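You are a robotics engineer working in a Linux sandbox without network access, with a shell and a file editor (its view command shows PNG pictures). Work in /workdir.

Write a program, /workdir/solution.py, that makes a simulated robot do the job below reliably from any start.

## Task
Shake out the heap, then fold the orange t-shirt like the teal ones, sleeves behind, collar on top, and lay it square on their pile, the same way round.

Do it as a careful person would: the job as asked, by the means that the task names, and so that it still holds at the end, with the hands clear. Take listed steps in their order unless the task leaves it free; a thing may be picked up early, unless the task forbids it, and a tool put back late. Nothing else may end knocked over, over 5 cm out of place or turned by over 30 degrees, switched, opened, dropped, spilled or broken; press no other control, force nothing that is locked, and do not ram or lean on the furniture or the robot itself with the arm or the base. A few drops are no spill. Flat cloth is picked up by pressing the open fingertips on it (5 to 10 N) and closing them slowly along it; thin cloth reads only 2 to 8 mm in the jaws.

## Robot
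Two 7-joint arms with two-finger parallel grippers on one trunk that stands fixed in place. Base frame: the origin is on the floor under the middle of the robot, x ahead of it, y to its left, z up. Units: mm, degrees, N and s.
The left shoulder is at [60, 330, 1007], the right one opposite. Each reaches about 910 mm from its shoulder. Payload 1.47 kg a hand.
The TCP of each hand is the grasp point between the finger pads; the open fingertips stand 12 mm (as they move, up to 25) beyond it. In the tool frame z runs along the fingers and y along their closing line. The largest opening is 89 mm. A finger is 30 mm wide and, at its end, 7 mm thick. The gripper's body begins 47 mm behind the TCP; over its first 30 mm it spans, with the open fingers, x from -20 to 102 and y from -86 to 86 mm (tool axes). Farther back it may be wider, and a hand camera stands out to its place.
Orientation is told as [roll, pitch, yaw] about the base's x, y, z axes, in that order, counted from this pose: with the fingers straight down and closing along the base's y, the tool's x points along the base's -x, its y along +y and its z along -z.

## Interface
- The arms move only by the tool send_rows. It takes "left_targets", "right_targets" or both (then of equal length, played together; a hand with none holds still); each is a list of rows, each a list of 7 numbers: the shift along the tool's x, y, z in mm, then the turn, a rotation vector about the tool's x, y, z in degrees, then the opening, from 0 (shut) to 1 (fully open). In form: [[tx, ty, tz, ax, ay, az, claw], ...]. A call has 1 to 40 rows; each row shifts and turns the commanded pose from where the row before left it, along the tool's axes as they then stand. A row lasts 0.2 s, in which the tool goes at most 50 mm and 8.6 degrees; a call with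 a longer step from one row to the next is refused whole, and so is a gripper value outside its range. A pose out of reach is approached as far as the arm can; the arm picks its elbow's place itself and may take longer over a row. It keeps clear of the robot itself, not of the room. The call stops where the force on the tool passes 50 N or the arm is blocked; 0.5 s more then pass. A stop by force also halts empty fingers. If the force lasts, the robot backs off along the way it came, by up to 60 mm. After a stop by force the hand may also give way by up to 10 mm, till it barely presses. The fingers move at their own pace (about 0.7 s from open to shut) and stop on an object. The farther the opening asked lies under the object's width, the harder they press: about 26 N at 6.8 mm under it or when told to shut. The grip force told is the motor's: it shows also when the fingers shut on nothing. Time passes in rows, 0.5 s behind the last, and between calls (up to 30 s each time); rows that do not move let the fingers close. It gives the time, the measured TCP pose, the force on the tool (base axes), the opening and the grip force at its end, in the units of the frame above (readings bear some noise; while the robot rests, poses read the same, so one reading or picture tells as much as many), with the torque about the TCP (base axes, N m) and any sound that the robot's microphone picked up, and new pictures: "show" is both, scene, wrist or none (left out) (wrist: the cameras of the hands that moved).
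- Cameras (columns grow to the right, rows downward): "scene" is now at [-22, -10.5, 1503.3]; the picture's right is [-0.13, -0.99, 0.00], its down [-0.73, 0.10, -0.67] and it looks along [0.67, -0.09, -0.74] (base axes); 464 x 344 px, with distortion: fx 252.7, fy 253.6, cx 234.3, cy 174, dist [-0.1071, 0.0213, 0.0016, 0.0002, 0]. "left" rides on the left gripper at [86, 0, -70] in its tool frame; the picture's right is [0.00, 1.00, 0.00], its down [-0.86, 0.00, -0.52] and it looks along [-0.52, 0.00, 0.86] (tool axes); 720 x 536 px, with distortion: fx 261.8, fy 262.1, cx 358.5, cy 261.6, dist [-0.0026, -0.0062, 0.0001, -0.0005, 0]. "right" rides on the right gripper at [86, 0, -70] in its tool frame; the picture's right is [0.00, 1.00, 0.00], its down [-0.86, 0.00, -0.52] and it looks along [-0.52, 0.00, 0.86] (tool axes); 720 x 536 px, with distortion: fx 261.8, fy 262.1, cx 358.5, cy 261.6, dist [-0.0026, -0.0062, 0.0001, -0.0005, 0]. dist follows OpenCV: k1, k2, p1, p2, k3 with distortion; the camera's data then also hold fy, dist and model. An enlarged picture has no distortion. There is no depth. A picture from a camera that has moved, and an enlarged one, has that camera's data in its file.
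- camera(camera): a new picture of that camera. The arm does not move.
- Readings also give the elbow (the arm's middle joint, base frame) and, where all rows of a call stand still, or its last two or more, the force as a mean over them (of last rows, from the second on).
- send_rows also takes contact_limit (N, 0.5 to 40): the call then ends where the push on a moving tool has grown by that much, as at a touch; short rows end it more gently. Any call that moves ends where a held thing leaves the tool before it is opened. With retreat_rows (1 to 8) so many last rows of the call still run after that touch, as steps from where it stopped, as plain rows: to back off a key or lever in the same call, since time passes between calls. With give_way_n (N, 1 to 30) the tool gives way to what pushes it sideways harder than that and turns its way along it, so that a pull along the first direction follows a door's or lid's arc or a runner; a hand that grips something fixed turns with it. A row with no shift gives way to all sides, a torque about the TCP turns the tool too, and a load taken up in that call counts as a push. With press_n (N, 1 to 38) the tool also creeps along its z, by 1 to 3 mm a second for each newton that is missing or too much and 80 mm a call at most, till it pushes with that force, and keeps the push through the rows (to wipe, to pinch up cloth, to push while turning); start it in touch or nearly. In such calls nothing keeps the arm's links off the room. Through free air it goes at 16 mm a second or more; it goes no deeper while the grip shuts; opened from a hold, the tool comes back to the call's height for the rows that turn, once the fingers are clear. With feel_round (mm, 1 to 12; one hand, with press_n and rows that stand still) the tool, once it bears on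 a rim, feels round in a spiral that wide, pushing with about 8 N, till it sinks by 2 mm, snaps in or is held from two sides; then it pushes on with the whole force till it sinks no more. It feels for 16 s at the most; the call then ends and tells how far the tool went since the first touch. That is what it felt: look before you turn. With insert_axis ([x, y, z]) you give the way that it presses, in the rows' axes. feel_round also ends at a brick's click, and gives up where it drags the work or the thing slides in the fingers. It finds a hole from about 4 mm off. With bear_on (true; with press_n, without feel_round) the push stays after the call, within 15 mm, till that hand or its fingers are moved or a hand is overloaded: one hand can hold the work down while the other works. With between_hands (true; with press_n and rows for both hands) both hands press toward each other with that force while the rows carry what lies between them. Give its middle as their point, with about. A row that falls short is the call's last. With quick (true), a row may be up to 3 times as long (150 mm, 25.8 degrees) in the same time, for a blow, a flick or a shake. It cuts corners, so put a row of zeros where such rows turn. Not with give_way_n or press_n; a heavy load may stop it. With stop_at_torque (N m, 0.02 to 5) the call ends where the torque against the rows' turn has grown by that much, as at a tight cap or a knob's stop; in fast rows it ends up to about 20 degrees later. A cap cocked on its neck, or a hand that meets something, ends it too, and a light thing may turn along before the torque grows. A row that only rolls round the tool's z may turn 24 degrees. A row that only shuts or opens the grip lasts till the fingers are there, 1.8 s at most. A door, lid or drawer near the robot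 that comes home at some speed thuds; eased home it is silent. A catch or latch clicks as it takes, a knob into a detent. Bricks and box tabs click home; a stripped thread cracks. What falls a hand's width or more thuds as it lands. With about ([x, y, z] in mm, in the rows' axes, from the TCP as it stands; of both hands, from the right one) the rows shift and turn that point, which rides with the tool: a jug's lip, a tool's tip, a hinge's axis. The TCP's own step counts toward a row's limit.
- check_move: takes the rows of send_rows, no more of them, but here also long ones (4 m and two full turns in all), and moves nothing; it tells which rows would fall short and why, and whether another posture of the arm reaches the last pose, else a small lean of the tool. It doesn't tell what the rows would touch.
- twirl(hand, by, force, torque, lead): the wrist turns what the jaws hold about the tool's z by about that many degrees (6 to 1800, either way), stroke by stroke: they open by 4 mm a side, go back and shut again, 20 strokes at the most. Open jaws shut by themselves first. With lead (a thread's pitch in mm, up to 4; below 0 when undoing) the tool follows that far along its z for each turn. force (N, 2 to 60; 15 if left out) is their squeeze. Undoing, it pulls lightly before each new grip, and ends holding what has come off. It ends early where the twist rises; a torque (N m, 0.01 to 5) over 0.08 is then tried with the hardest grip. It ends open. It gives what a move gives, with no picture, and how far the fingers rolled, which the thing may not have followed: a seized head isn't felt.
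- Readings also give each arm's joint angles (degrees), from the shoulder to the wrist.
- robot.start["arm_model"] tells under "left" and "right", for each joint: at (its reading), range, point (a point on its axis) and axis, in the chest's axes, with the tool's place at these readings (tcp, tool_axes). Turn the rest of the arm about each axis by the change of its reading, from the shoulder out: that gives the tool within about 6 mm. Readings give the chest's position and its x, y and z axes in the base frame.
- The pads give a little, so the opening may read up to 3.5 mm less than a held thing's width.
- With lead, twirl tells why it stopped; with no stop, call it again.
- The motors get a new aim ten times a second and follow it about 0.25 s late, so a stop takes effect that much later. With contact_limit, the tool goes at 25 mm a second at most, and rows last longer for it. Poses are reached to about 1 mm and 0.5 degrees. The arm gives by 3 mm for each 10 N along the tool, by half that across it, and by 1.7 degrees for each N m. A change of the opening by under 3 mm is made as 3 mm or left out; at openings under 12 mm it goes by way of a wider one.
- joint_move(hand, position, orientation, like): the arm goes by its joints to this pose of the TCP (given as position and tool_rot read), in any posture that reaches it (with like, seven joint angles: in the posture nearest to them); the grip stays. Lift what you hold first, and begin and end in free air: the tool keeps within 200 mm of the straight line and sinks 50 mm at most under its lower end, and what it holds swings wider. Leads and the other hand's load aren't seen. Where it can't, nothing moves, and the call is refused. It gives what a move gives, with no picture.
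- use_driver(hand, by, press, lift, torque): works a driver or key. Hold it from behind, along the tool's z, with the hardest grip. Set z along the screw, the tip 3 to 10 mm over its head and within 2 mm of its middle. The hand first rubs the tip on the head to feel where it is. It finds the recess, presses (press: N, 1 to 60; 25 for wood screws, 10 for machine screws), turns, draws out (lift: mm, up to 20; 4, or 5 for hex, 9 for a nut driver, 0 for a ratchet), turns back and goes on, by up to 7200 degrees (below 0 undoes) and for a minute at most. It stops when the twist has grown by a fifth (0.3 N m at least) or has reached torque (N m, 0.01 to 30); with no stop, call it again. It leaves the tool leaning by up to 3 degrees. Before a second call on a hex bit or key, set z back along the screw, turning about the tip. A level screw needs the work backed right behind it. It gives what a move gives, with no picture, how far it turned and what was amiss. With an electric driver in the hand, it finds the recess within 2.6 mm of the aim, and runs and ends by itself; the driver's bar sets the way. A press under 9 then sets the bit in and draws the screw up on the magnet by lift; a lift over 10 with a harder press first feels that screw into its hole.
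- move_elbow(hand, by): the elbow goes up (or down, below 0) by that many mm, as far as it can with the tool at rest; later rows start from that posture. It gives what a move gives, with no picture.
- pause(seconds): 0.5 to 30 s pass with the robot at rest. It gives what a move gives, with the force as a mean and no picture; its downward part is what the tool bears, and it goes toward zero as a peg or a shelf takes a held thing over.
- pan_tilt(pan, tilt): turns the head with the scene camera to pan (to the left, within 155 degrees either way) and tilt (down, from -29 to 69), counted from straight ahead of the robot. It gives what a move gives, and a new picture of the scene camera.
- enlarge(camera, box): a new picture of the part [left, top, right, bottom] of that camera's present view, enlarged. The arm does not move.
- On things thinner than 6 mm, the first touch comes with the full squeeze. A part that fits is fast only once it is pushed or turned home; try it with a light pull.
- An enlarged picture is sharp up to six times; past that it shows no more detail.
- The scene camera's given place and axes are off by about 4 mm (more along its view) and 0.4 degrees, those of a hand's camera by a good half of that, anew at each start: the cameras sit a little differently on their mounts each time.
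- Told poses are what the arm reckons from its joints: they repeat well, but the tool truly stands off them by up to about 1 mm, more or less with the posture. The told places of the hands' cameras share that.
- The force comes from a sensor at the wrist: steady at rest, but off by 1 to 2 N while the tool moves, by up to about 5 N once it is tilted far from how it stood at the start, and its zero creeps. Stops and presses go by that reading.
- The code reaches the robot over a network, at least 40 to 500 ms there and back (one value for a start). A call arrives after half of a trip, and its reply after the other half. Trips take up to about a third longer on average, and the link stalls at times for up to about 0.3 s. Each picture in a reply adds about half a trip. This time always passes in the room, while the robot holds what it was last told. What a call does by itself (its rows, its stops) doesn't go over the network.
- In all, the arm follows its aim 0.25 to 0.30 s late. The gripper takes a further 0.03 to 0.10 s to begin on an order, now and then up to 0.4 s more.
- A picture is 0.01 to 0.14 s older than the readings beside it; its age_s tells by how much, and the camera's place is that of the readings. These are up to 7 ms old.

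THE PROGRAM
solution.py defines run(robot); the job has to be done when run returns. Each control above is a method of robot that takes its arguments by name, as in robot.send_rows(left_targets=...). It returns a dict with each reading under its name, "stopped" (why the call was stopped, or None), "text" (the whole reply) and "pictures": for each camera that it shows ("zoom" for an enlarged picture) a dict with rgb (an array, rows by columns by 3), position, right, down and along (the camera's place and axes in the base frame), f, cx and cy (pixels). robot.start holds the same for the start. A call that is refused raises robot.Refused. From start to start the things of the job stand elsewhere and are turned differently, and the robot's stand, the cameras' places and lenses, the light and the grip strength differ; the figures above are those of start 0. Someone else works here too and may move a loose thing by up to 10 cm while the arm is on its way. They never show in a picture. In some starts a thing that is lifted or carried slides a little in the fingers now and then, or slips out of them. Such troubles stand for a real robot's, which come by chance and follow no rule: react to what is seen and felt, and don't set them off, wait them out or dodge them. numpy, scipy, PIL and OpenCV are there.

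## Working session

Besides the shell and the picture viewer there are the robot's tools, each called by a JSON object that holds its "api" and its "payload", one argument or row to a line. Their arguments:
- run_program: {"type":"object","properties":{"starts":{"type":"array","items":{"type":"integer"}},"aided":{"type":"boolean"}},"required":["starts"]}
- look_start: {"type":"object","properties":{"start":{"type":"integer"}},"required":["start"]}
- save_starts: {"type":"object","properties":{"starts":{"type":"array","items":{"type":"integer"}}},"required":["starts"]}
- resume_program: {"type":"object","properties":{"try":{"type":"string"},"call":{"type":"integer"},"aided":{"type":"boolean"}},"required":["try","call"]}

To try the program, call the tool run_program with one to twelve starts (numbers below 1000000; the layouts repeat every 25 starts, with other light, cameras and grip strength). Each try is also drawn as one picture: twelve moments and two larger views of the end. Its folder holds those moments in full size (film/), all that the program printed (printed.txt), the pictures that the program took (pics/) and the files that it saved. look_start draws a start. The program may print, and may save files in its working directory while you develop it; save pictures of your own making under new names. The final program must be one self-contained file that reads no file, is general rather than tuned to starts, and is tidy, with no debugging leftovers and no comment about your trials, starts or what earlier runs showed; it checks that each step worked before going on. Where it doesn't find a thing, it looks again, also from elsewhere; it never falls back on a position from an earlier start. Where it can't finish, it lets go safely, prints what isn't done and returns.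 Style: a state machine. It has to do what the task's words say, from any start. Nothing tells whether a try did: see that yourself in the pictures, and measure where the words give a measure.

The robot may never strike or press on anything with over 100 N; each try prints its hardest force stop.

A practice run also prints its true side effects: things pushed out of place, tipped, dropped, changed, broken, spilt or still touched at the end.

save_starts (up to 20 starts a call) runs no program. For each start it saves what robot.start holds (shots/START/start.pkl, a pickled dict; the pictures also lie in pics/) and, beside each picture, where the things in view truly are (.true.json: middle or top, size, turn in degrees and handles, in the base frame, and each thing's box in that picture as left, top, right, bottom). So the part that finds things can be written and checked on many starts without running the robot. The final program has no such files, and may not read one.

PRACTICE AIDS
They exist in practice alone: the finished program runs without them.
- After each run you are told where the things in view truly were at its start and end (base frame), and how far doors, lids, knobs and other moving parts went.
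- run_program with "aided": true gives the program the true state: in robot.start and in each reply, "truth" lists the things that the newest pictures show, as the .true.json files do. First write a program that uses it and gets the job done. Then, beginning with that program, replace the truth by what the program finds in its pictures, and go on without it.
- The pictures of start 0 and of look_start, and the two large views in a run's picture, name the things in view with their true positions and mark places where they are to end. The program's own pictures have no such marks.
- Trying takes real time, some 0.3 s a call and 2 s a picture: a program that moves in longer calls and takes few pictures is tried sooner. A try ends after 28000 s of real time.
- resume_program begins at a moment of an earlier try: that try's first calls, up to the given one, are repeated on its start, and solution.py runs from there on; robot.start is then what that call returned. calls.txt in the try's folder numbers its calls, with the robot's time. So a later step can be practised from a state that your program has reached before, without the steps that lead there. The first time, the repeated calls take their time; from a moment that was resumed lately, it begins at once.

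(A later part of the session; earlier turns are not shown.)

```bash
cd /workdir; ls; ls dev; wc -l dev/core.py; sed -n 1,420p dev/core.py
```

```text
dev
pics
runs
shots
solution.py
start0
cam.py
core.py
dbg.py
e1.py
e2.py
e3.py
e4.py
e5.py
e6.py
fk.py
fs.py
lib0.py
lib1.py
lib2.py
lib3.py
mock.py
show.py
922 dev/core.py
"""Shake out the orange t-shirt, fold it like the teal ones and lay it on their pile.

The cloth is limp, so every step holds it taut between both hands:
  shake_out  lifts the heap by two far ends, shakes it and draws it out on the table
  spread     does the same by the hem corners: the shirt then lies front up, collar away
  tuck       lifts one side along its fold line and lays it back with the sleeve behind
  stack      lifts the strip at its middle, so that it hangs in half, and lays it on the pile
A look from above follows each step and decides the next. Units: mm, degrees, base frame.
"""
from collections import Counter, namedtuple

import cv2
import numpy as np
from scipy import ndimage
from scipy.spatial.distance import cdist
from scipy.spatial.transform import Rotation

# The robot.
SIDE = {'left': 1, 'right': -1}
SHOULDER = {hand: np.array([60.0, 330.0 * side, 1007.0]) for hand, side in SIDE.items()}
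TIP = 25.0              # fingertips beyond the TCP
HAND_LENGTH = 272.0     # wrist joint to fingertips
WRIST_OFFSET = 76.0
ARM_LENGTH = 630.0      # shoulder to wrist joint, nearly straight
FULL_REACH = 890.0      # shoulder to fingertips, with some freedom left to turn the hand
EMPTY = 0.7             # shut jaws read less than this without cloth

# The shirt.
BODY_WIDTH = 320.0
HANG_LENGTH = 410.0     # from the pinched hem down to the collar
PRINT_RADIUS = 54.0
PRINT_TO_COLLAR = 165.0
PRINT_TO_HEM = 265.0

# The handling.
PRESS = 7.0             # newtons on the cloth while pinching
BITE = 13.0             # cloth inside the jaws
HANG_X = 620.0
HANG_HEIGHT = 460.0
HEM_INSET = 20.0        # the hem is let go this far from the table's edge
HEM_LEAN = 10.0
HEM_SWEEP = 32.0
FOLD_SPREAD = 13.0      # a fold settles this far outside the line it was pinched on
TUCK_CLAW = 0.35
PEEL = 125.0            # a side is lifted this high, to let its sleeve hang free
TUCK_PULL = 18.0
TUCK_DRAG = 12.0
TUCK_LEAN = (20.0, 15.0)
TUCK_SWEEP = 20.0
STACK_CLAW = 0.45
STACK_PULL = 6.0
STACK_SHORT = 20.0      # the hanging packet reaches this far beyond the leaning fingers
TOLERANCE = 22.0

# Top views cover this part of the room, at one pixel a millimetre.
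CORNER = np.array([330, -560])
EXTENT = (700, 1180)

MOST_TRIES = {'survey': 3, 'shake_out': 7, 'spread': 7, 'tuck': 9, 'stack': 4, 'recover': 10}


class Trouble(Exception):
    """A step did not go as planned."""


# ---------------------------------------------------------------------------- poses

def unit(angle):
    return np.array([np.cos(np.radians(angle)), np.sin(np.radians(angle))])


def bearing(vector):
    return float(np.degrees(np.arctan2(vector[1], vector[0])))


def across(vector):
    return np.array([-vector[1], vector[0]])


def wrapped(angle, low=-180.0, period=360.0):
    return (angle - low) % period + low


def pose(xy, z, lean=(0, 0), spin=0.0, claw=0.0):
    """Fingertip place, lean of the fingers from straight down, spin and opening.

    At spin 0 the jaws close along y and the hand's camera is on the far side.
    """
    return np.array([xy[0], xy[1], z, lean[0], lean[1], spin, claw], float)


def shifted(p, by=(0, 0), up=0.0, lean=(0, 0), claw=None):
    return pose(p[:2] + by, p[2] + up, p[3:5] + lean, p[5], p[6] if claw is None else claw)


def axes(p):
    turn = Rotation.from_rotvec([p[4], -p[3], 0], degrees=True) * Rotation.from_euler('z', p[5], degrees=True)
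    return turn.as_matrix() @ np.diag([1.0, -1, -1])


def angle_between(a, b):
    return np.degrees(Rotation.from_matrix(a.T @ b).magnitude())


def clearance(p, claw=None):
    """Height of the fingertips' middle above their lowest corner."""
    tool = axes(p)
    return 15 * abs(tool[2, 0]) + (44.5 * (p[6] if claw is None else claw) + 7) * abs(tool[2, 1])


def arm_span(hand, p):
    """Distance from shoulder to wrist that a pose needs."""
    along = axes(p)[:, 2]
    wrist = p[:3] - HAND_LENGTH * along - SHOULDER[hand]
    ahead = wrist @ along
    return np.hypot(ahead, np.sqrt(max(wrist @ wrist - ahead ** 2, 0)) - WRIST_OFFSET)


def first_in_reach(hand, poses, limit=ARM_LENGTH):
    nearest = None
    for p in poses:
        span = arm_span(hand, p)
        if span <= limit:
            return p
        if nearest is None or span < nearest[0]:
            nearest = span, p
    return nearest[1]


def in_reach(hand, p, way=None, limit=ARM_LENGTH):
    """The pose, with the fingers leaning outward as far as the arm needs."""
    if way is None:
        way = unit(0.6 * bearing(p[:2] - SHOULDER[hand][:2]))
    return first_in_reach(hand, (shifted(p, lean=k * way) for k in range(80)), limit)


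def pointing(hand, tip, along, line):
    """A pose with the fingers as near to `along`, and the pinched pleat to `line`, as reach allows."""
    outward = (tip - SHOULDER[hand]) / np.linalg.norm(tip - SHOULDER[hand])

    def blend(share):
        way = (1 - share) * along + share * outward
        lean = unit(bearing(way)) * np.degrees(np.arctan2(np.hypot(way[0], way[1]), -way[2]))
        tool = axes(pose(tip, tip[2], lean))
        return pose(tip, tip[2], lean, bearing([line @ tool[:, 0], -line @ tool[:, 1]]))

    return first_in_reach(hand, map(blend, np.arange(0, 1, 0.02)))


def touching(hand, xy, z, spin, claw, lean=(0, 0)):
    """The pose in which both open fingertips rest on a level surface, either side of xy."""
    way = unit(spin) * np.sign(unit(spin) @ (xy - SHOULDER[hand][:2]))
    p = in_reach(hand, pose(xy, z + 45, lean, spin, claw), way, ARM_LENGTH - 8)
    tool = axes(p)
    p[:2] += 13 * tool[:2, 0] * np.clip(tool[2, 0] * 4, -1, 1)
    p = in_reach(hand, p, way)
    p[2] = z + clearance(p)
    return p


def abreast(centre, half, z, spins, angle=90.0, lean=(0, 0)):
    """Poses of both hands, `half` either side of a centre; the left one lies toward `angle`."""
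    return {hand: in_reach(hand, pose(centre + side * half * unit(angle), z, lean, spins[hand] + angle - 90),
                           limit=ARM_LENGTH - 18)
            for hand, side in SIDE.items()}


# ---------------------------------------------------------------------------- vision

def project(picture, places):
    """Pixel columns and rows of places in the room; negative where the lens does not reach."""
    offset = np.float32(places) - np.float32(picture['position'])
    depth = np.maximum(offset @ np.float32(picture['along']), 1)
    x, y = (offset @ np.float32(picture[axis]) / depth for axis in ('right', 'down'))
    k1, k2, p1, p2, k3 = map(float, picture.get('dist', [0] * 5))
    r = np.minimum(x * x + y * y, 3.5)
    gain = 1 + r * (k1 + r * (k2 + r * k3))
    column = picture['f'] * (x * gain + 2 * p1 * x * y + p2 * (r + 2 * x * x)) + picture['cx']
    row = picture.get('fy', picture['f']) * (y * gain + p1 * (r + 2 * y * y) + 2 * p2 * x * y) + picture['cy']
    return np.float32(np.where(r < 3.5, column, -9)), np.float32(np.where(r < 3.5, row, -9))


def redraw(pictures, places):
    """Colours of a grid of places; later pictures cover earlier ones, the unseen stays black."""
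    rgb = np.zeros(places.shape, np.uint8)
    for picture in pictures:
        column, row = project(picture, places)
        height, width = picture['rgb'].shape[:2]
        seen = (column > 1) & (column < width - 2) & (row > 1) & (row < height - 2)
        rgb[seen] = cv2.remap(np.ascontiguousarray(picture['rgb']), column, row, cv2.INTER_LINEAR)[seen]
    return rgb


def hues(rgb):
    """Log ratios of red to green and of green to blue, which shade hardly changes."""
    level = np.log(cv2.GaussianBlur(np.float32(rgb), (0, 0), 1.2) + 4)
    return level[..., 0] - level[..., 1], level[..., 1] - level[..., 2]


def detail(rgb):
    level = np.log(np.float32(rgb).sum(2) + 12)
    return cv2.GaussianBlur(level, (0, 0), 1.1) - cv2.GaussianBlur(level, (0, 0), 4)


def disc(radius):
    return cv2.getStructuringElement(cv2.MORPH_ELLIPSE, (2 * radius + 1,) * 2)


def opened(mask, radius):
    return cv2.morphologyEx(np.uint8(mask), cv2.MORPH_OPEN, disc(radius)) > 0


def eroded(mask, radius):
    return cv2.erode(np.uint8(mask), disc(radius)) > 0


def largest_patch(mask, gap):
    mask = cv2.morphologyEx(np.uint8(opened(mask, 2)), cv2.MORPH_CLOSE, disc(gap))
    count, labels, stats, _ = cv2.connectedComponentsWithStats(mask)
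    if count < 2:
        return mask > 0
    return ndimage.binary_fill_holes(labels == 1 + np.argmax(stats[1:, cv2.CC_STAT_AREA]))


def points(mask):
    return np.argwhere(mask) + np.float64(CORNER)


def outline(mask):
    contours = cv2.findContours(np.uint8(mask), cv2.RETR_EXTERNAL, cv2.CHAIN_APPROX_NONE)[0]
    return max(contours, key=len)[:, 0, ::-1] + np.float64(CORNER)


def values_at(image, xy):
    """Values of a top view at an array of places."""
    index = np.float32(np.asarray(xy) - CORNER)
    return ndimage.map_coordinates(np.float32(image), np.moveaxis(index, -1, 0), order=1)


class View:
    """Pictures of one camera as seen from straight above a level plane, with masks by colour."""

    def __init__(self, pictures, z):
        x, y = np.indices(EXTENT) + CORNER[:, None, None]
        self.picture = pictures[0]
        self.rgb = redraw(pictures, np.dstack([x, y, np.full(EXTENT, z)]))
        red, yellow = hues(self.rgb)
        lit = self.rgb.max(2) > 28
        brown = lit & (red > 0.05) & (red < 0.55) & (yellow > 0.15)
        if brown.sum() < 2000:
            raise Trouble('the table is not in view')
        self.wood_red = np.median(red[brown])
        red, yellow = red - self.wood_red, yellow - np.median(yellow[brown])
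        self.orange = lit & (red > 0.22) & (yellow > -0.1)
        self.teal = lit & (red < -0.55)
        self.wood = lit & (abs(red) < 0.15) & (abs(yellow) < 0.18)
        self.grey = lit & (yellow < -0.18) & ~self.teal
        self.shirt = largest_patch(self.orange, 7)
        self.print = largest_patch(self.shirt & lit & ~self.orange, 6)


class Frame(namedtuple('Frame', 'origin along')):
    """Coordinates on the table: u runs along a shirt toward its collar, v to the left of that."""

    def at(self, u, v):
        return self.origin + np.multiply.outer(u, self.along) + np.multiply.outer(v, across(self.along))

    def sample(self, mask, us, vs):
        return values_at(mask, self.at(*np.meshgrid(us, vs, indexing='ij')))

    def sides(self, mask, us):
        """Lowest and highest v of the mask at each u."""
        vs = np.arange(-280.0, 281)
        return self.limits(self.sample(mask, us, vs) > 0.5, vs)

    def ends(self, mask, vs):
        """Lowest and highest u of the mask at each v."""
        us = np.arange(-350.0, 501)
        return self.limits(self.sample(mask, us, vs).T > 0.5, us)

    @staticmethod
    def limits(lines, steps):
        hit = lines.any(1)
        return np.where(hit, steps[lines.argmax(1)], 0), np.where(hit, steps[::-1][lines[:, ::-1].argmax(1)], 0)

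    def centred(self, mask, us):
        """The frame, moved onto the line midway between the mask's sides."""
        low, high = self.sides(mask, us)
        even = abs(high - low - np.median(high - low)) < 10
        if even.sum() < 8:
            return self
        slope, offset = np.polyfit(us[even], (low + high)[even] / 2, 1)
        return Frame(self.at(0, offset), unit(bearing(self.along) + np.degrees(np.arctan(slope))))


Pile = namedtuple('Pile', 'frame length width')
Hem = namedtuple('Hem', 'frame width fit')
Hanging = namedtuple('Hanging', 'depth middle print_seen')


def surface_height(first, second, mask, heights):
    """The height at which the masked texture of a top view agrees best between two pictures."""
    xy = points(mask)
    xy = xy[::len(xy) // 20000 + 1]
    if len(xy) < 1000:
        raise Trouble('too little is in view to tell its height')
    textures = [(picture, np.clip(detail(picture['rgb']), -0.06, 0.06)) for picture in (first, second)]

    def agreement(z):
        places = np.c_[xy, np.full(len(xy), z)][None]
        a, b = (cv2.remap(texture, *project(picture, places), cv2.INTER_LINEAR)[0] for picture, texture in textures)
        return a @ b / np.sqrt((a @ a) * (b @ b) + 1e-9)

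    return float(max(heights, key=agreement))


def find_pile(view, collar_way=None):
    """The teal pile. Its collar shows as the strongest texture, unless its rough way is given."""
    mask = largest_patch(view.teal, 4)
    if mask.sum() < 15000:
        return None
    centre, _, angle = cv2.minAreaRect(np.float32(outline(mask)))
    if collar_way is None:
        inner = eroded(mask, 12)
        texture = cv2.GaussianBlur(abs(detail(view.rgb)) * inner, (0, 0), 4)
        collar_way = points(texture > np.percentile(texture[inner], 90)).mean(0) - centre
    along = max((unit(angle + 90 * k) for k in range(4)), key=lambda way: way @ collar_way)
    us = np.arange(-80.0, 71, 5)
    frame = Frame(np.array(centre), along).centred(mask, us)
    low, high = frame.sides(mask, us)
    near, far = frame.ends(mask, np.arange(-70.0, 71, 2))
    near, far = np.median(near), far.max()
    return Pile(Frame(frame.at((near + far) / 2, 0), frame.along), far - near, np.percentile(high - low, 80))


def find_hem(view):
    """The squarest end of the outline that is as wide as the body; its fit is 1 at best."""
    centre, grid = points(view.shirt).mean(0), np.arange(-420.0, 421, 4)
    best = None
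    for angle in range(0, 360, 4):
        frame = Frame(centre, unit(angle))
        cloth = frame.sample(view.shirt, grid, grid)
        inner, outer = (cv2.boxFilter(cloth, -1, (wide, deep), anchor=(wide // 2, before), normalize=False,
                                      borderType=cv2.BORDER_CONSTANT)
                        for wide, deep, before in ((77, 25, 0), (89, 31, 6)))
        fits = (inner - 1.5 * (outer - inner)) / (77 * 25)
        row, column = np.unravel_index(fits.argmax(), fits.shape)
        if best is None or fits[row, column] > best[0]:
            best = fits[row, column], Frame(frame.at(grid[row], grid[column]), frame.along)
    fit, frame = best
    us = np.arange(25.0, 150, 5)
    for _ in range(2):
        frame = frame.centred(view.shirt, us)
        edge = np.median(frame.ends(view.shirt, np.arange(-130.0, 131, 10))[0])
        frame = Frame(frame.at(edge, 0), frame.along)
    low, high = frame.sides(view.shirt, us)
    return Hem(frame, np.median(high - low), fit)


def find_front(view, along):
    """The frame from print to collar of a shirt lying front up, roughly `along`; else None."""
    if view.print.sum() < 0.7 * np.pi * PRINT_RADIUS ** 2:
        return None
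    frame = Frame(points(view.print).mean(0), along)
    vs = np.arange(25.0, 86)
    for _ in range(2):
        necks = []
        for side in (1, -1):
            far = frame.ends(view.shirt, side * vs)[1]
            necks.append(frame.at(far.max(), side * vs[far > far.max() - 2].mean()))
        to_collar = np.mean(necks, 0) - frame.origin
        if abs(np.linalg.norm(to_collar) - PRINT_TO_COLLAR) > 25:
            return None
        frame = Frame(frame.origin, unit(bearing(to_collar)))
    return frame


def find_ends(view, allowed, adjacent):
    """Places to pinch at the two farthest corners of the outline, or at two neighbouring ones."""
    rim = outline(view.shirt)[::2]
    rim = rim[values_at(allowed, rim) > 0.5]
    if len(rim) < 10:
        raise Trouble('no edge of the shirt can be reached')
    distances = cdist(rim, rim)
    first, second = rim[list(np.unravel_index(distances.argmax(), distances.shape))]
    if adjacent:
        third = rim[abs((rim - first) @ across(second - first)).argmax()]
        first, second = third, max(first, second, key=lambda end: np.linalg.norm(end - third))
    cloth = points(view.shirt)
    return [cloth[np.linalg.norm(cloth - end, axis=1) < 32].mean(0) for end in (first, second)]


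def find_hanging(picture, table, hands):
    """What the head sees of the shirt below the hands, whose middle is given."""
    below, y = np.mgrid[0:int(hands[2] - table):2, -300:300:2]
    places = np.dstack([np.full(y.shape, hands[0] + 10), hands[1] + y, hands[2] - below])
    orange = hues(redraw([picture], places))[0] - View([picture], table).wood_red > 0.33
    cloth = largest_patch(orange, 2)
    if cloth.sum() < 3000:
        raise Trouble('no shirt hangs from the hands')
    body = cloth & (below > 120)
    front = (cloth & ~orange)[np.hypot(below - PRINT_TO_HEM + 15, y) < PRINT_RADIUS + 30]
    return Hanging(np.percentile(below[cloth], 99), y[body].mean() if body.any() else 0.0, front.mean() > 0.1)


# ---------------------------------------------------------------------------- motion

class Arms:
    """Moves the hands through poses and keeps watch on what they hold."""

    def __init__(self, robot):
        self.robot = robot
        self.reading = robot.start
        self.aim = {}
        self.holding = {}       # hand: the pose in which it pinched

    def rotation(self, hand):
        turn = Rotation.from_euler('xyz', self.reading[hand + '_tool_rot'], degrees=True)
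        return turn.as_matrix() @ np.diag([-1.0, 1, -1])
```

```bash
cd /workdir; sed -n 420,1000p dev/core.py
```

```text
    def tip(self, hand):
        return self.reading[hand + '_position'] + TIP * self.rotation(hand)[:, 2]

    def poses(self, hands=SIDE):
        return {hand: np.r_[self.tip(hand), self.aim[hand][3:]] for hand in hands}

    def half_gap(self):
        return np.linalg.norm(self.tip('left') - self.tip('right')) / 2

    def unfold(self, z):
        """Brings each arm into its working posture, elbow up and camera on the far side."""
        for hand in ('right', 'left'):
            place = [540, 230 * SIDE[hand], z]
            self.reading = self.robot.joint_move(hand=hand, position=place, orientation=[0, 0, 180],
                                                 like=[12, 10, 5, 115, 0, 50, 15])
            if self.reading['stopped']:
                raise Trouble(self.reading['stopped'])
            self.aim[hand] = pose(place, z - TIP, claw=1)

    def plan(self, legs):
        """Cuts legs into rows of poses. A leg maps hands to poses and may name a 'step' or 'rows'."""
        current = self.poses([hand for hand in SIDE if any(hand in leg for leg in legs)])
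        path = []
        for leg in legs:
            goal = {hand: in_reach(hand, leg[hand]) if hand in leg else p for hand, p in current.items()}
            count = leg.get('rows', 1)
            for hand in goal:
                change = goal[hand] - current[hand]
                lean, spin = np.hypot(change[3], change[4]), abs(change[5])
                length = np.linalg.norm(change[:3]) + TIP * np.radians(lean)
                turn = 1.03 * np.hypot(lean, spin) + 0.3 * min(lean, spin)
                count = max(count, int(np.ceil(length / leg.get('step', 48))), int(np.ceil(turn / 8.3)))
            for share in np.arange(1, count + 1) / count:
                path.append({hand: in_reach(hand, p + share * (goal[hand] - p), limit=ARM_LENGTH + 6)
                             for hand, p in current.items()})
            current = goal
        return path

    def rows(self, hand, poses, speed):
        place, tool = np.array(self.reading[hand + '_position'], float), self.rotation(hand)
        if angle_between(tool, axes(self.aim[hand])) < 1:
            tool = axes(self.aim[hand])
        rows = []
        for p in poses:
            shift = tool.T @ (p[:3] - TIP * axes(p)[:, 2] - place)
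            turn = Rotation.from_matrix(tool.T @ axes(p)).as_rotvec(degrees=True)
            shift *= min(1, 49.8 * speed / (np.linalg.norm(shift) + 1e-9))
            turn *= min(1, 8.55 * speed / (np.linalg.norm(turn) + 1e-9))
            rows.append([*map(float, shift), *map(float, turn), float(np.clip(p[6], 0, 1))])
            place, tool = place + tool @ shift, tool @ Rotation.from_rotvec(turn, degrees=True).as_matrix()
        return rows

    def miss(self, row):
        return max(np.linalg.norm(p[:3] - self.tip(hand)) + 2 * angle_between(self.rotation(hand), axes(p))
                   for hand, p in row.items())

    def move(self, *legs, show='none', **options):
        """Plays the legs; a row that falls short is skipped, a few times. Returns the pictures."""
        path = self.plan(legs)
        for _ in range(5 + len(path) // 40):
            part = path[:40]
            targets = {hand + '_targets': self.rows(hand, [row[hand] for row in part], 3 if 'quick' in options else 1)
                       for hand in part[0]}
            self.reading = self.robot.send_rows(**targets, show=show, **options)
            misses = [self.miss(row) for row in part]
            last = len(part) - 1 if misses[-1] < 12 and not self.reading['stopped'] else int(np.argmin(misses))
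            self.aim.update(part[last])
            path = path[last + 1:]
            self.check_grips()
            if self.reading['stopped'] and 'contact_limit' not in options:
                raise Trouble(self.reading['stopped'])
            if self.reading['stopped'] or not path:
                return self.reading['pictures']
        raise Trouble('the arms cannot go that way')

    def check_grips(self):
        empty = [hand for hand in self.holding if self.reading[hand + '_opening'] < EMPTY]
        for hand in empty:
            del self.holding[hand]
        if empty:
            raise Trouble('no cloth in the %s hand' % ' and '.join(empty))

    def pinch(self, grips, drifts):
        """Presses the open fingertips on the cloth and closes them, drifting along the closing line."""
        self.move(*({hand: shifted(p, up=up) for hand, p in grips.items()} | {'rows': rows}
                    for up, rows in ((20, 1), (8, 2))))
        resting = {hand: self.reading[hand + '_ft_force'][2] for hand in grips}
        for _ in range(8):
            rows = {hand + '_targets': [[0, 0, 0, 0, 0, 0, float(p[6])]] * 3 for hand, p in grips.items()}
            self.reading = self.robot.send_rows(**rows, press_n=PRESS)
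            if all(self.reading[hand + '_ft_force'][2] > min(resting[hand], 0) + 0.4 * PRESS for hand in grips):
                break
        else:
            raise Trouble('the fingers found nothing to press on')
        rows = {}
        for hand, p in grips.items():
            step = axes(p).T @ np.r_[drifts[hand], 0] / 5
            rows[hand + '_targets'] = [[*map(float, step), 0, 0, 0, float(p[6] * share)]
                                       for share in (0.8, 0.6, 0.4, 0.2, 0)]
            self.aim[hand] = shifted(p, claw=0)
        self.reading = self.robot.send_rows(**rows, press_n=PRESS)
        self.holding.update(self.poses(grips))
        self.check_grips()

    def release(self, sweep, claw=0.3):
        """Opens the holding hands and strokes the pinched edge down along `sweep` before they rise."""
        poses, self.holding = self.poses(self.holding), {}
        way = unit(bearing(sweep))
        self.move(*({hand: shifted(p, by, up, claw=claw) for hand, p in poses.items()} | pace
                    for by, up, pace in ((5 * way, 2, {'rows': 3}), (sweep, 3, {'step': 10}), (sweep, 90, {}))))


# ---------------------------------------------------------------------------- the job

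class Job:
    """The state machine: each state is a method that returns the next one."""

    def __init__(self, robot):
        self.robot = robot
        self.arms = Arms(robot)
        self.tries = Counter()
        self.table = min(robot.start[hand + '_position'][2] for hand in SIDE) - 290    # until it is measured
        self.table_felt = False
        self.edge = self.lane = self.obstacles = None
        self.pile = self.pile_top = None
        self.view = self.hem = self.front = self.side = None
        self.shaken = self.turned = self.diagonal = False
        self.tucks = Counter()
        self.missing = 'the shirt is not shaken out, folded or on the pile'

    def run(self):
        state = self.survey
        while state:
            name = state.__name__
            self.tries[name] += 1
            if self.tries[name] > MOST_TRIES.get(name, np.inf):
                state = self.give_up
                continue
            try:
                state = state()
            except (Trouble, self.robot.Refused) as trouble:
                print('%s: %s' % (name, trouble))
                state = self.recover if self.pile else self.survey

    # -- states

    def survey(self):
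        """Finds the table, the pile and a free lane to work in, from two viewpoints."""
        self.arms.unfold(self.table + 240)
        aside = 90 * (self.tries['survey'] - 1)
        overview = self.pictures_from((610, 50 + aside), 410, 18)
        rough = View(overview, self.table)
        teal = largest_patch(rough.teal, 4)
        if teal.sum() < 15000:
            raise Trouble('the teal pile is not in view')
        closeup = self.pictures_from(0.92 * points(teal).mean(0) + 0.08 * overview[0]['position'][:2] - (40, 0), 290, 18)
        bare = eroded(rough.wood & View(closeup, self.table).wood, 15)
        self.table = surface_height(overview[0], closeup[0], bare, self.table + np.arange(-100, 100, 2))
        top = eroded(largest_patch(View(closeup, self.table + 40).teal, 4), 12)
        self.pile_top = surface_height(overview[0], closeup[0], top, self.table + np.arange(5, 150)) + 4
        self.view = View(overview, self.table + 3)
        self.map_table()
        self.pile = find_pile(View(closeup, self.pile_top - 15))
        if not self.pile:
            raise Trouble('the teal pile is not in view')
        return self.shake_out if self.view.shirt.sum() > 8000 else self.look

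    def look(self):
        """Looks at the shirt from above and chooses what it needs next."""
        for aside in (0, 200, -120):
            self.view = View(self.pictures_from((610, 50 + aside), 410, 18), self.table + 3)
            if self.view.shirt.sum() > 8000:
                break
        else:
            print('The orange shirt is nowhere on the table.')
            return self.give_up
        if not self.shaken:
            return self.shake_out
        self.front = find_front(self.view, unit(0))
        if self.front and self.lies_ready():
            return self.choose_fold()
        self.tucks.clear()
        self.hem = find_hem(self.view)
        if self.hem.fit > 0.78 and abs(self.hem.width - BODY_WIDTH) < 45:
            return self.spread
        self.turned = False
        return self.shake_out

    def shake_out(self):
        """Takes two ends of the heap, shakes it and draws it out, so that the hem comes to show."""
        allowed = ~cv2.dilate(np.uint8(self.obstacles), disc(30)).astype(bool)
        allowed[:int(self.edge) + 8 - CORNER[0]] = False
        right, left = sorted(find_ends(self.view, allowed, self.diagonal), key=lambda end: end[1])
        grips = {hand: touching(hand, end, self.surface(end), self.clear_spin(hand, end), 0.42)
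                 for hand, end in (('left', left), ('right', right))}
        if np.linalg.norm(left - right) > 260:
            self.take(grips, hover=130)
        else:
            self.arms.move({'left': pose(left + (-30, 200), self.table + 200, claw=0.42)})
            self.take({'right': grips['right']}, hover=130)
            held = self.arms.poses()['right']
            way = unit(np.clip(wrapped(bearing(right - left), -270), -110, -70))
            self.arms.move({'right': shifted(held, up=25)},
                           {'right': pose(left + max(215, np.linalg.norm(left - right)) * way, held[2] + 28)})
            self.take({'left': grips['left']}, hover=130)
        if not self.table_felt:
            felt = min(p[2] - clearance(p) for p in self.arms.holding.values()) - 3
            self.table, self.table_felt = float(np.clip(felt, self.table - 25, self.table + 10)), True
        spins = dict.fromkeys(SIDE, 0)
        half, hanging = self.lift_and_shake(spins)
        self.shaken, self.diagonal = True, half > 220
        self.missing = 'the shirt is shaken out, but not folded or on the pile'
        self.draw_out(half, spins, np.clip(hanging.depth, 260, HANG_LENGTH),
                      self.lane - np.clip(hanging.middle, -50, 50), self.edge + 30, 8)
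        return self.look

    def spread(self):
        """Hangs the shirt from its hem corners and lays it flat, or turns it if its front faces the robot."""
        frame, corners = self.hem.frame, []
        for side in (1, -1):
            u = np.clip(np.median(frame.ends(self.view.shirt, side * (self.hem.width / 2 - np.arange(15.0, 35)))[0]), -25, 35)
            v = side * np.median(frame.sides(self.view.shirt, u + np.arange(15.0, 35))[side > 0])
            corner = frame.at(u + 12, side * (np.clip(v, 120, 175) - 18))
            corners.append(corner + frame.along * max(0, self.edge + 12 - corner[0]))
        right, left = sorted(corners, key=lambda corner: corner[0] if self.turned else corner[1], reverse=self.turned)
        spin = wrapped(bearing(frame.along) + 90, -60, 180)
        grips = {hand: touching(hand, corner, self.surface(corner), spin, 0.35, self.lean_past(corner, other))
                 for hand, corner, other in (('left', left, right), ('right', right, left))}
        self.turned = False
        self.take(grips, drift=15 * frame.along)
        spins = dict.fromkeys(SIDE, 90 * np.sign(spin + wrapped(90 - bearing(left - right))))
        half, hanging = self.lift_and_shake(spins)
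        if hanging.print_seen:
            self.turn(half, spins)
        else:
            self.draw_out(half, spins, HANG_LENGTH, self.lane, self.edge + HEM_INSET, HEM_SWEEP)
        return self.look

    def tuck(self):
        """Peels one side up along its fold line and lays it back on top of the hanging sleeve."""
        front, side, shirt = self.front, self.side, self.view.shirt
        out = side * across(front.along)
        far, near = ('left', 'right')[::side]
        line = side * (self.pile.width / 2 - FOLD_SPREAD)
        hem, shoulder = (np.median(end) for end in front.ends(shirt, line + np.arange(-8.0, 9)))
        low_end = front.at(hem + 17, line)
        low_end += front.along * max(0, self.edge + 14 - low_end[0])
        spin = bearing(front.along)
        self.take({far: touching(far, front.at(shoulder - 22, line) + 3 * out, self.table, spin, TUCK_CLAW),
                   near: touching(near, low_end + 3 * out, self.table, spin, TUCK_CLAW, 20 * front.along)},
                  drift=-7 * out)
        held = self.arms.poses()

        def ridge(inward, up, pull, lean, step):
            return {hand: shifted(p, front.along * pull * (0.5 if hand == far else -0.5) - out * inward, up, -out * lean)
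                    for hand, p in held.items()} | {'step': step}

        high, low = TUCK_LEAN
        self.tucks[side] += 1
        self.arms.move(ridge(10, 22, TUCK_PULL / 2, 0, 15),
                       ridge(PEEL / 2, 0.55 * PEEL, TUCK_PULL, high / 2, 30),
                       ridge(PEEL - 8, PEEL, TUCK_PULL, high, 30),
                       ridge(PEEL - 8, PEEL, TUCK_PULL, high, 30),
                       ridge(58, 58, TUCK_PULL, high, 22),
                       ridge(22, 20, TUCK_PULL, (high + low) / 2, 16),
                       ridge(5 - TUCK_DRAG, 6 + low / 3, TUCK_PULL / 3, low, 10))
        self.arms.release(TUCK_SWEEP * out)
        return self.look

    def stack(self):
        """Lifts the strip at the line that halves it and lays the hanging packet on the pile."""
        front, shirt = self.front, self.view.shirt
        length = self.pile.length + 2
        fold = front.ends(shirt, np.arange(-70.0, 71, 2))[1].max() - length
        edges = [np.median(edge) for edge in front.sides(shirt, fold + np.arange(-15.0, 16))]
        self.take({hand: touching(hand, front.at(fold - 4, edges[side > 0] - 15 * side), self.table,
                                  bearing(front.along) + 90 * side, STACK_CLAW, -8 * side * across(front.along))
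                   for hand, side in SIDE.items()}, drift=7 * front.along)
        held = self.arms.poses()
        self.missing = 'the shirt is not folded on the pile'
        self.arms.move(*({hand: shifted(p, front.along * ahead + across(front.along) * SIDE[hand] * STACK_PULL / 2, up)
                          for hand, p in held.items()} | {'step': 30}
                         for ahead, up in ((10, 35), (60, 140), (100, 240), (60, self.pile_top - self.table + 270))))
        self.lay_on_pile(length)
        return self.inspect

    def inspect(self):
        """Measures the packet against the pile."""
        frame, length, width = self.pile
        view = View(self.pictures_from(frame.origin - (40, 0), 290, 18), self.pile_top + 8)
        low, high = frame.sides(view.shirt, np.arange(-0.4 * length, 0.33 * length, 4))
        near, far = frame.ends(view.shirt, np.arange(-0.37 * width, 0.37 * width, 4))
        errors = np.r_[low + width / 2, high - width / 2, near + length / 2, far.max() - length / 2]
        front = find_front(view, frame.along)
        if front and abs(errors).max() < TOLERANCE and front.along @ frame.along > np.cos(np.radians(12)):
            print('The shirt lies folded on the pile, within %.0f mm of its edges.' % abs(errors).max())
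            return self.finish
        self.missing = 'the shirt is not square on the pile (%.0f mm off)' % abs(errors).max()
        return self.give_up

    def recover(self):
        """Puts down what is still held: where it was pinched, or drawn out along the lane."""
        arms = self.arms
        poses = arms.poses()
        free = {hand: shifted(p, up=max(0, self.table + 130 - p[2]), claw=0.4)
                for hand, p in poses.items() if hand not in arms.holding}
        if free:
            arms.move(free, {hand: self.parked(hand) for hand in free})
        if any(poses[hand][2] > self.table + 170 for hand in arms.holding):
            for x, up in ((HANG_X, HANG_HEIGHT), (820, 380), (self.edge + 60, 15)):
                centre = np.array([x, self.lane])
                arms.move({hand: pose(centre + (0, SIDE[hand] * 110 * (len(arms.holding) - 1)), self.table + up)
                           for hand in arms.holding} | {'step': 38})
        elif arms.holding:
            arms.move({hand: shifted(p, up=8) for hand, p in arms.holding.items()} | {'step': 25})
        if arms.holding:
            arms.release(-8 * unit(0), claw=0.45)
        return self.look

    def give_up(self):
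        """Lets go and reports what is left undone."""
        print('Not done: %s.' % self.missing)
        self.arms.holding = {}
        try:
            self.arms.move({hand: shifted(p, up=2, claw=0.6) for hand, p in self.arms.poses(self.arms.aim).items()})
            self.finish()
        except (Trouble, self.robot.Refused) as trouble:
            print('The hands could not be drawn back: %s' % trouble)

    def finish(self):
        self.arms.move({hand: shifted(p, up=max(0, self.table + 160 - p[2]))
                        for hand, p in self.arms.poses(self.arms.aim).items()})

    # -- seeing

    def parked(self, hand):
        return pose((530, 210 * SIDE[hand]), self.table + 170, claw=0.4)

    def pictures_from(self, xy, height, lean):
        """A wide and an enlarged picture from the left hand, with the right one out of the way."""
        poses = self.arms.poses()
        near = min(SIDE, key=lambda hand: poses[hand][0])
        legs = [{'left': pose(xy, self.table + height, (lean, 0), claw=1), 'right': self.parked('right')}]
        if abs(poses['left'][1] - poses['right'][1]) < 120:
            legs.insert(0, {hand: pose(p[:2] + (0, 200 * SIDE[hand] * (hand == near)), max(p[2], self.table + 150),
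                                       (p[3], 0), p[5], p[6]) for hand, p in poses.items()})
        elif poses['right'][1] > 100:
            legs.insert(0, {'right': pose((520, 20), self.table + 200, spin=poses['right'][5] / 2, claw=0.4)})
        wide = self.arms.move(*legs, show='wrist')['left']
        return [wide, self.robot.enlarge(camera='left', box=[130, 0, 590, 342])['pictures']['zoom']]

    def map_table(self):
        """Finds the table's near edge, what stands on it, and the middle of the free lane."""
        view = self.view
        top = opened(view.wood | view.shirt, 8)[:, -150 - CORNER[1]:150 - CORNER[1]]
        self.edge = float(np.median(top.argmax(0)) + CORNER[0])
        self.obstacles = opened(view.grey & ~view.shirt, 5)
        self.obstacles[:int(self.edge) + 200 - CORNER[0]] = False
        taken = points(self.obstacles | opened(view.teal, 5))
        taken = taken[taken[:, 0] < self.edge + 470, 1]
        self.lane = float(np.clip((taken[taken > 0].min(initial=300) + taken[taken < 0].max(initial=-300)) / 2, 0, 35))

    def surface(self, xy):
        """Height of what lies under a place: the pile or the table."""
        frame, length, width = self.pile
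        offset = xy - frame.origin
        on_pile = abs(offset @ frame.along) < length / 2 + 15 and abs(offset @ across(frame.along)) < width / 2 + 15
        return self.pile_top if on_pile else self.table

    def clear_spin(self, hand, xy):
        """The spin that keeps the hand's knuckles and camera off the things that stand around."""
        body = np.array([(x, y) for x in (-20, 20) for y in (-72, 72)] + [(x, y) for x in (60, 105) for y in (-25, 25)])
        spins = [-SIDE[hand] * spin for spin in (0, 30, 60, 90)]
        return min(spins, key=lambda spin: values_at(self.obstacles, Frame(xy, unit(spin)).at(*body.T)).sum())

    @staticmethod
    def lean_past(place, other):
        """The nearer of two hands in line leans its wrist back, away from the other arm."""
        return (20, 0) if other[0] - place[0] > 200 else (0, 0)

    def lies_ready(self):
        """Whether the shirt lies at full length, in the lane, collar away from the robot."""
        front = self.front
        hem = np.median(front.ends(self.view.shirt, np.arange(-60.0, 61, 5))[0])
        low, high = front.sides(self.view.shirt, np.arange(hem + 40, -40, 10))
        widths = [np.median(edge * side) > 130 or self.tucks[side] for side, edge in ((-1, low), (1, high))]
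        return (abs(hem + PRINT_TO_HEM) < 35 and all(widths) and abs(bearing(front.along)) < 10
                and abs(front.origin[1] - self.lane) < 50 and abs(front.origin[0] - PRINT_TO_HEM - self.edge) < 45)

    def choose_fold(self):
        edges = self.front.sides(self.view.shirt, np.arange(20 - PRINT_TO_HEM, PRINT_TO_COLLAR, 4))
        for self.side, edge in zip((-1, 1), edges):
            if (edge * self.side).max() > self.pile.width / 2 + 16 and self.tucks[self.side] < 2:
                return self.tuck
        return self.stack

    def still_there(self, picture, xy):
        """Whether a hand's camera sees the cloth round xy as the last look did."""
        view = View([picture], self.table + 3)
        around = xy + np.mgrid[-45:46:3, -45:46:3].reshape(2, -1).T
        known = values_at(view.orange | view.wood, around) > 0.9
        changed = abs(values_at(view.orange, around) - values_at(self.view.orange, around)) > 0.5
        return known.mean() < 0.25 or changed[known].mean() < 0.25

    # -- handling

    def take(self, grips, drift=None, hover=90):
        """Hovers over the grips, makes sure the cloth has not been moved, and pinches it."""
        above = {hand: shifted(p, up=hover) for hand, p in grips.items()}
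        legs = [above]
        if len(grips) == 2:
            gap = grips['left'][:2] - grips['right'][:2]
            near = 'left' if gap[0] < 0 else 'right'
            if abs(gap[0]) > abs(gap[1]):
                legs.insert(0, above | {near: shifted(above[near], (0, 190 * SIDE[near]), 40)})
            elif gap[1] < 240:
                legs.insert(0, {hand: shifted(p, (0, 60 * SIDE[hand]), 30) for hand, p in above.items()})
        pictures = self.arms.move(*legs, show='wrist')
        if not all(self.still_there(pictures[hand], p[:2]) for hand, p in grips.items()):
            raise Trouble('the shirt has been moved')
        self.arms.pinch(grips, {hand: 7 * SIDE[hand] * -across(unit(p[5])) if drift is None else drift
                                for hand, p in grips.items()})

    def lift_and_shake(self, spins):
        """Lifts the shirt clear, draws it taut and shakes it. Returns half the hands' gap and the sight."""
        arms = self.arms
        held = arms.poses()
        start, gap = (held['left'][:2] + held['right'][:2]) / 2, held['left'][:2] - held['right'][:2]
        centre, z = np.array([HANG_X, 0]), self.table + HANG_HEIGHT
        half, angle = max(0.45 * np.linalg.norm(gap), 105), wrapped(bearing(gap), -90)
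        arms.move({hand: shifted(p, up=40) for hand, p in held.items()},
                  *(abreast(start + share * (centre - start), half, z - lower, spins, angle + share * (90 - angle))
                    for share, lower in ((0.2, 230), (0.6, 90), (1, 0))))
        arms.move({hand: shifted(p, (0, SIDE[hand] * (285 - half))) for hand, p in arms.poses().items()} | {'step': 5},
                  contact_limit=3)
        half = arms.half_gap() - 6
        top = abreast(centre, half, z + 80, spins)
        bottom = {hand: shifted(p, up=-100) for hand, p in top.items()}
        arms.move(top)
        pictures = arms.move(*(leg | {'step': 140} for leg in (bottom, bottom, top, top, bottom, bottom)),
                             quick=True, show='scene')
        return half, find_hanging(pictures['scene'], self.table, np.r_[centre, z - 20])

    def draw_out(self, half, spins, depth, y, x_end, sweep):
        """Lowers the hanging shirt while drawing it toward the robot, and lets go at x_end."""
        last = abreast(np.array([x_end, y]), half, self.table + 30, spins, lean=(HEM_LEAN, 0))
        for p in last.values():
            p[2] = self.table + 5 + clearance(p, 0.3)
        first = np.array([min(x_end + depth + 15, 895), self.table + depth + 15])
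        legs = []
        for share in (0, 0, 1 / 3, 2 / 3, 1):
            x, z = first + share * (np.array([x_end + 35, last['left'][2] + 22]) - first)
            legs.append(abreast(np.array([x, y]), half, z, spins, lean=(HEM_LEAN * share, 0)) | {'step': 38 if share else 48})
        self.arms.move(*legs, last | {'step': 20})
        self.arms.release(-sweep * unit(0))

    def turn(self, half, spins):
        """Lays the hem down a quarter turn round, so that the hands can swap corners and turn it on."""
        x = self.edge + 45 + half
        spins = dict.fromkeys(SIDE, 90)
        legs = [abreast(np.array([x, self.lane + y]), half, self.table + up, spins, angle, lean)
                for y, up, angle, lean in ((60, 390, 45, (0, 0)), (120, 220, 0, (15, 0)), (-15, 45, 0, (20, 0)),
                                           (-45, 30, 0, (20, 0)))]
        for p in legs[-1].values():
            p[2] = self.table + 5 + clearance(p, 0.3)
        self.arms.move(*legs[:2], legs[2] | {'step': 35}, legs[3] | {'step': 18})
        self.arms.release(HEM_SWEEP * unit(-90))
        self.turned = True

    def over_pile(self, half, u, v, z, lean):
        """Poses that hold the packet's fold over the pile; it is slewed or held back if reach demands."""
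        frame = self.pile.frame
        for back, slew in ((back, slew) for back in range(0, 200, 2) for slew in range(0, 21, 4)):
            centre, line = frame.at(u - back, v), unit(bearing(frame.along) + 90 - slew)
            if np.linalg.norm(np.r_[centre - half * line, z] - SHOULDER['right']) < FULL_REACH:
                break
        along = np.r_[frame.along * np.sin(np.radians(lean)), -np.cos(np.radians(lean))]
        return {hand: pointing(hand, np.r_[centre + side * half * line, z], along - np.r_[0.14 * side * line, 0],
                               np.r_[side * line, 0])
                for hand, side in SIDE.items()}

    def lay_on_pile(self, length):
        """Touches the collar down at the pile's collar end and draws the fold back to its other end."""
        arms, half = self.arms, self.arms.half_gap()
        high = self.pile_top + length - BITE
        picture = arms.move(self.over_pile(half, 0, -150, high + 55, 20) | {'step': 35}, show='wrist')['left']
        seen = find_pile(View([picture], self.pile_top - 15), self.pile.frame.along)
        if seen and abs(seen.length - self.pile.length) + abs(seen.width - self.pile.width) < 25:
            if np.linalg.norm(seen.frame.at(100, 0) - self.pile.frame.at(100, 0)) > 15:
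                self.pile = self.pile._replace(frame=seen.frame)
        first, last = length / 2 - STACK_SHORT, BITE + 3 - length / 2
        legs = [self.over_pile(half, first - 50, 0, high + 40, 35) | {'step': 35},
                self.over_pile(half, first, 0, high + 22, 45) | {'step': 25}]
        for share in (0, 0.15, 0.35, 0.6, 0.85):
            z = high + share * (self.pile_top + 26 - high)
            legs.append(self.over_pile(half, first + share * (last - first), 0, z, 45 - 10 * share) | {'step': 20})
        arms.move(*legs, self.over_pile(half, last, 0, self.pile_top + 17, 35) | {'step': 10})
        arms.release(-45 * self.pile.frame.along, claw=0.35)


def run(robot):
    Job(robot).run()
```

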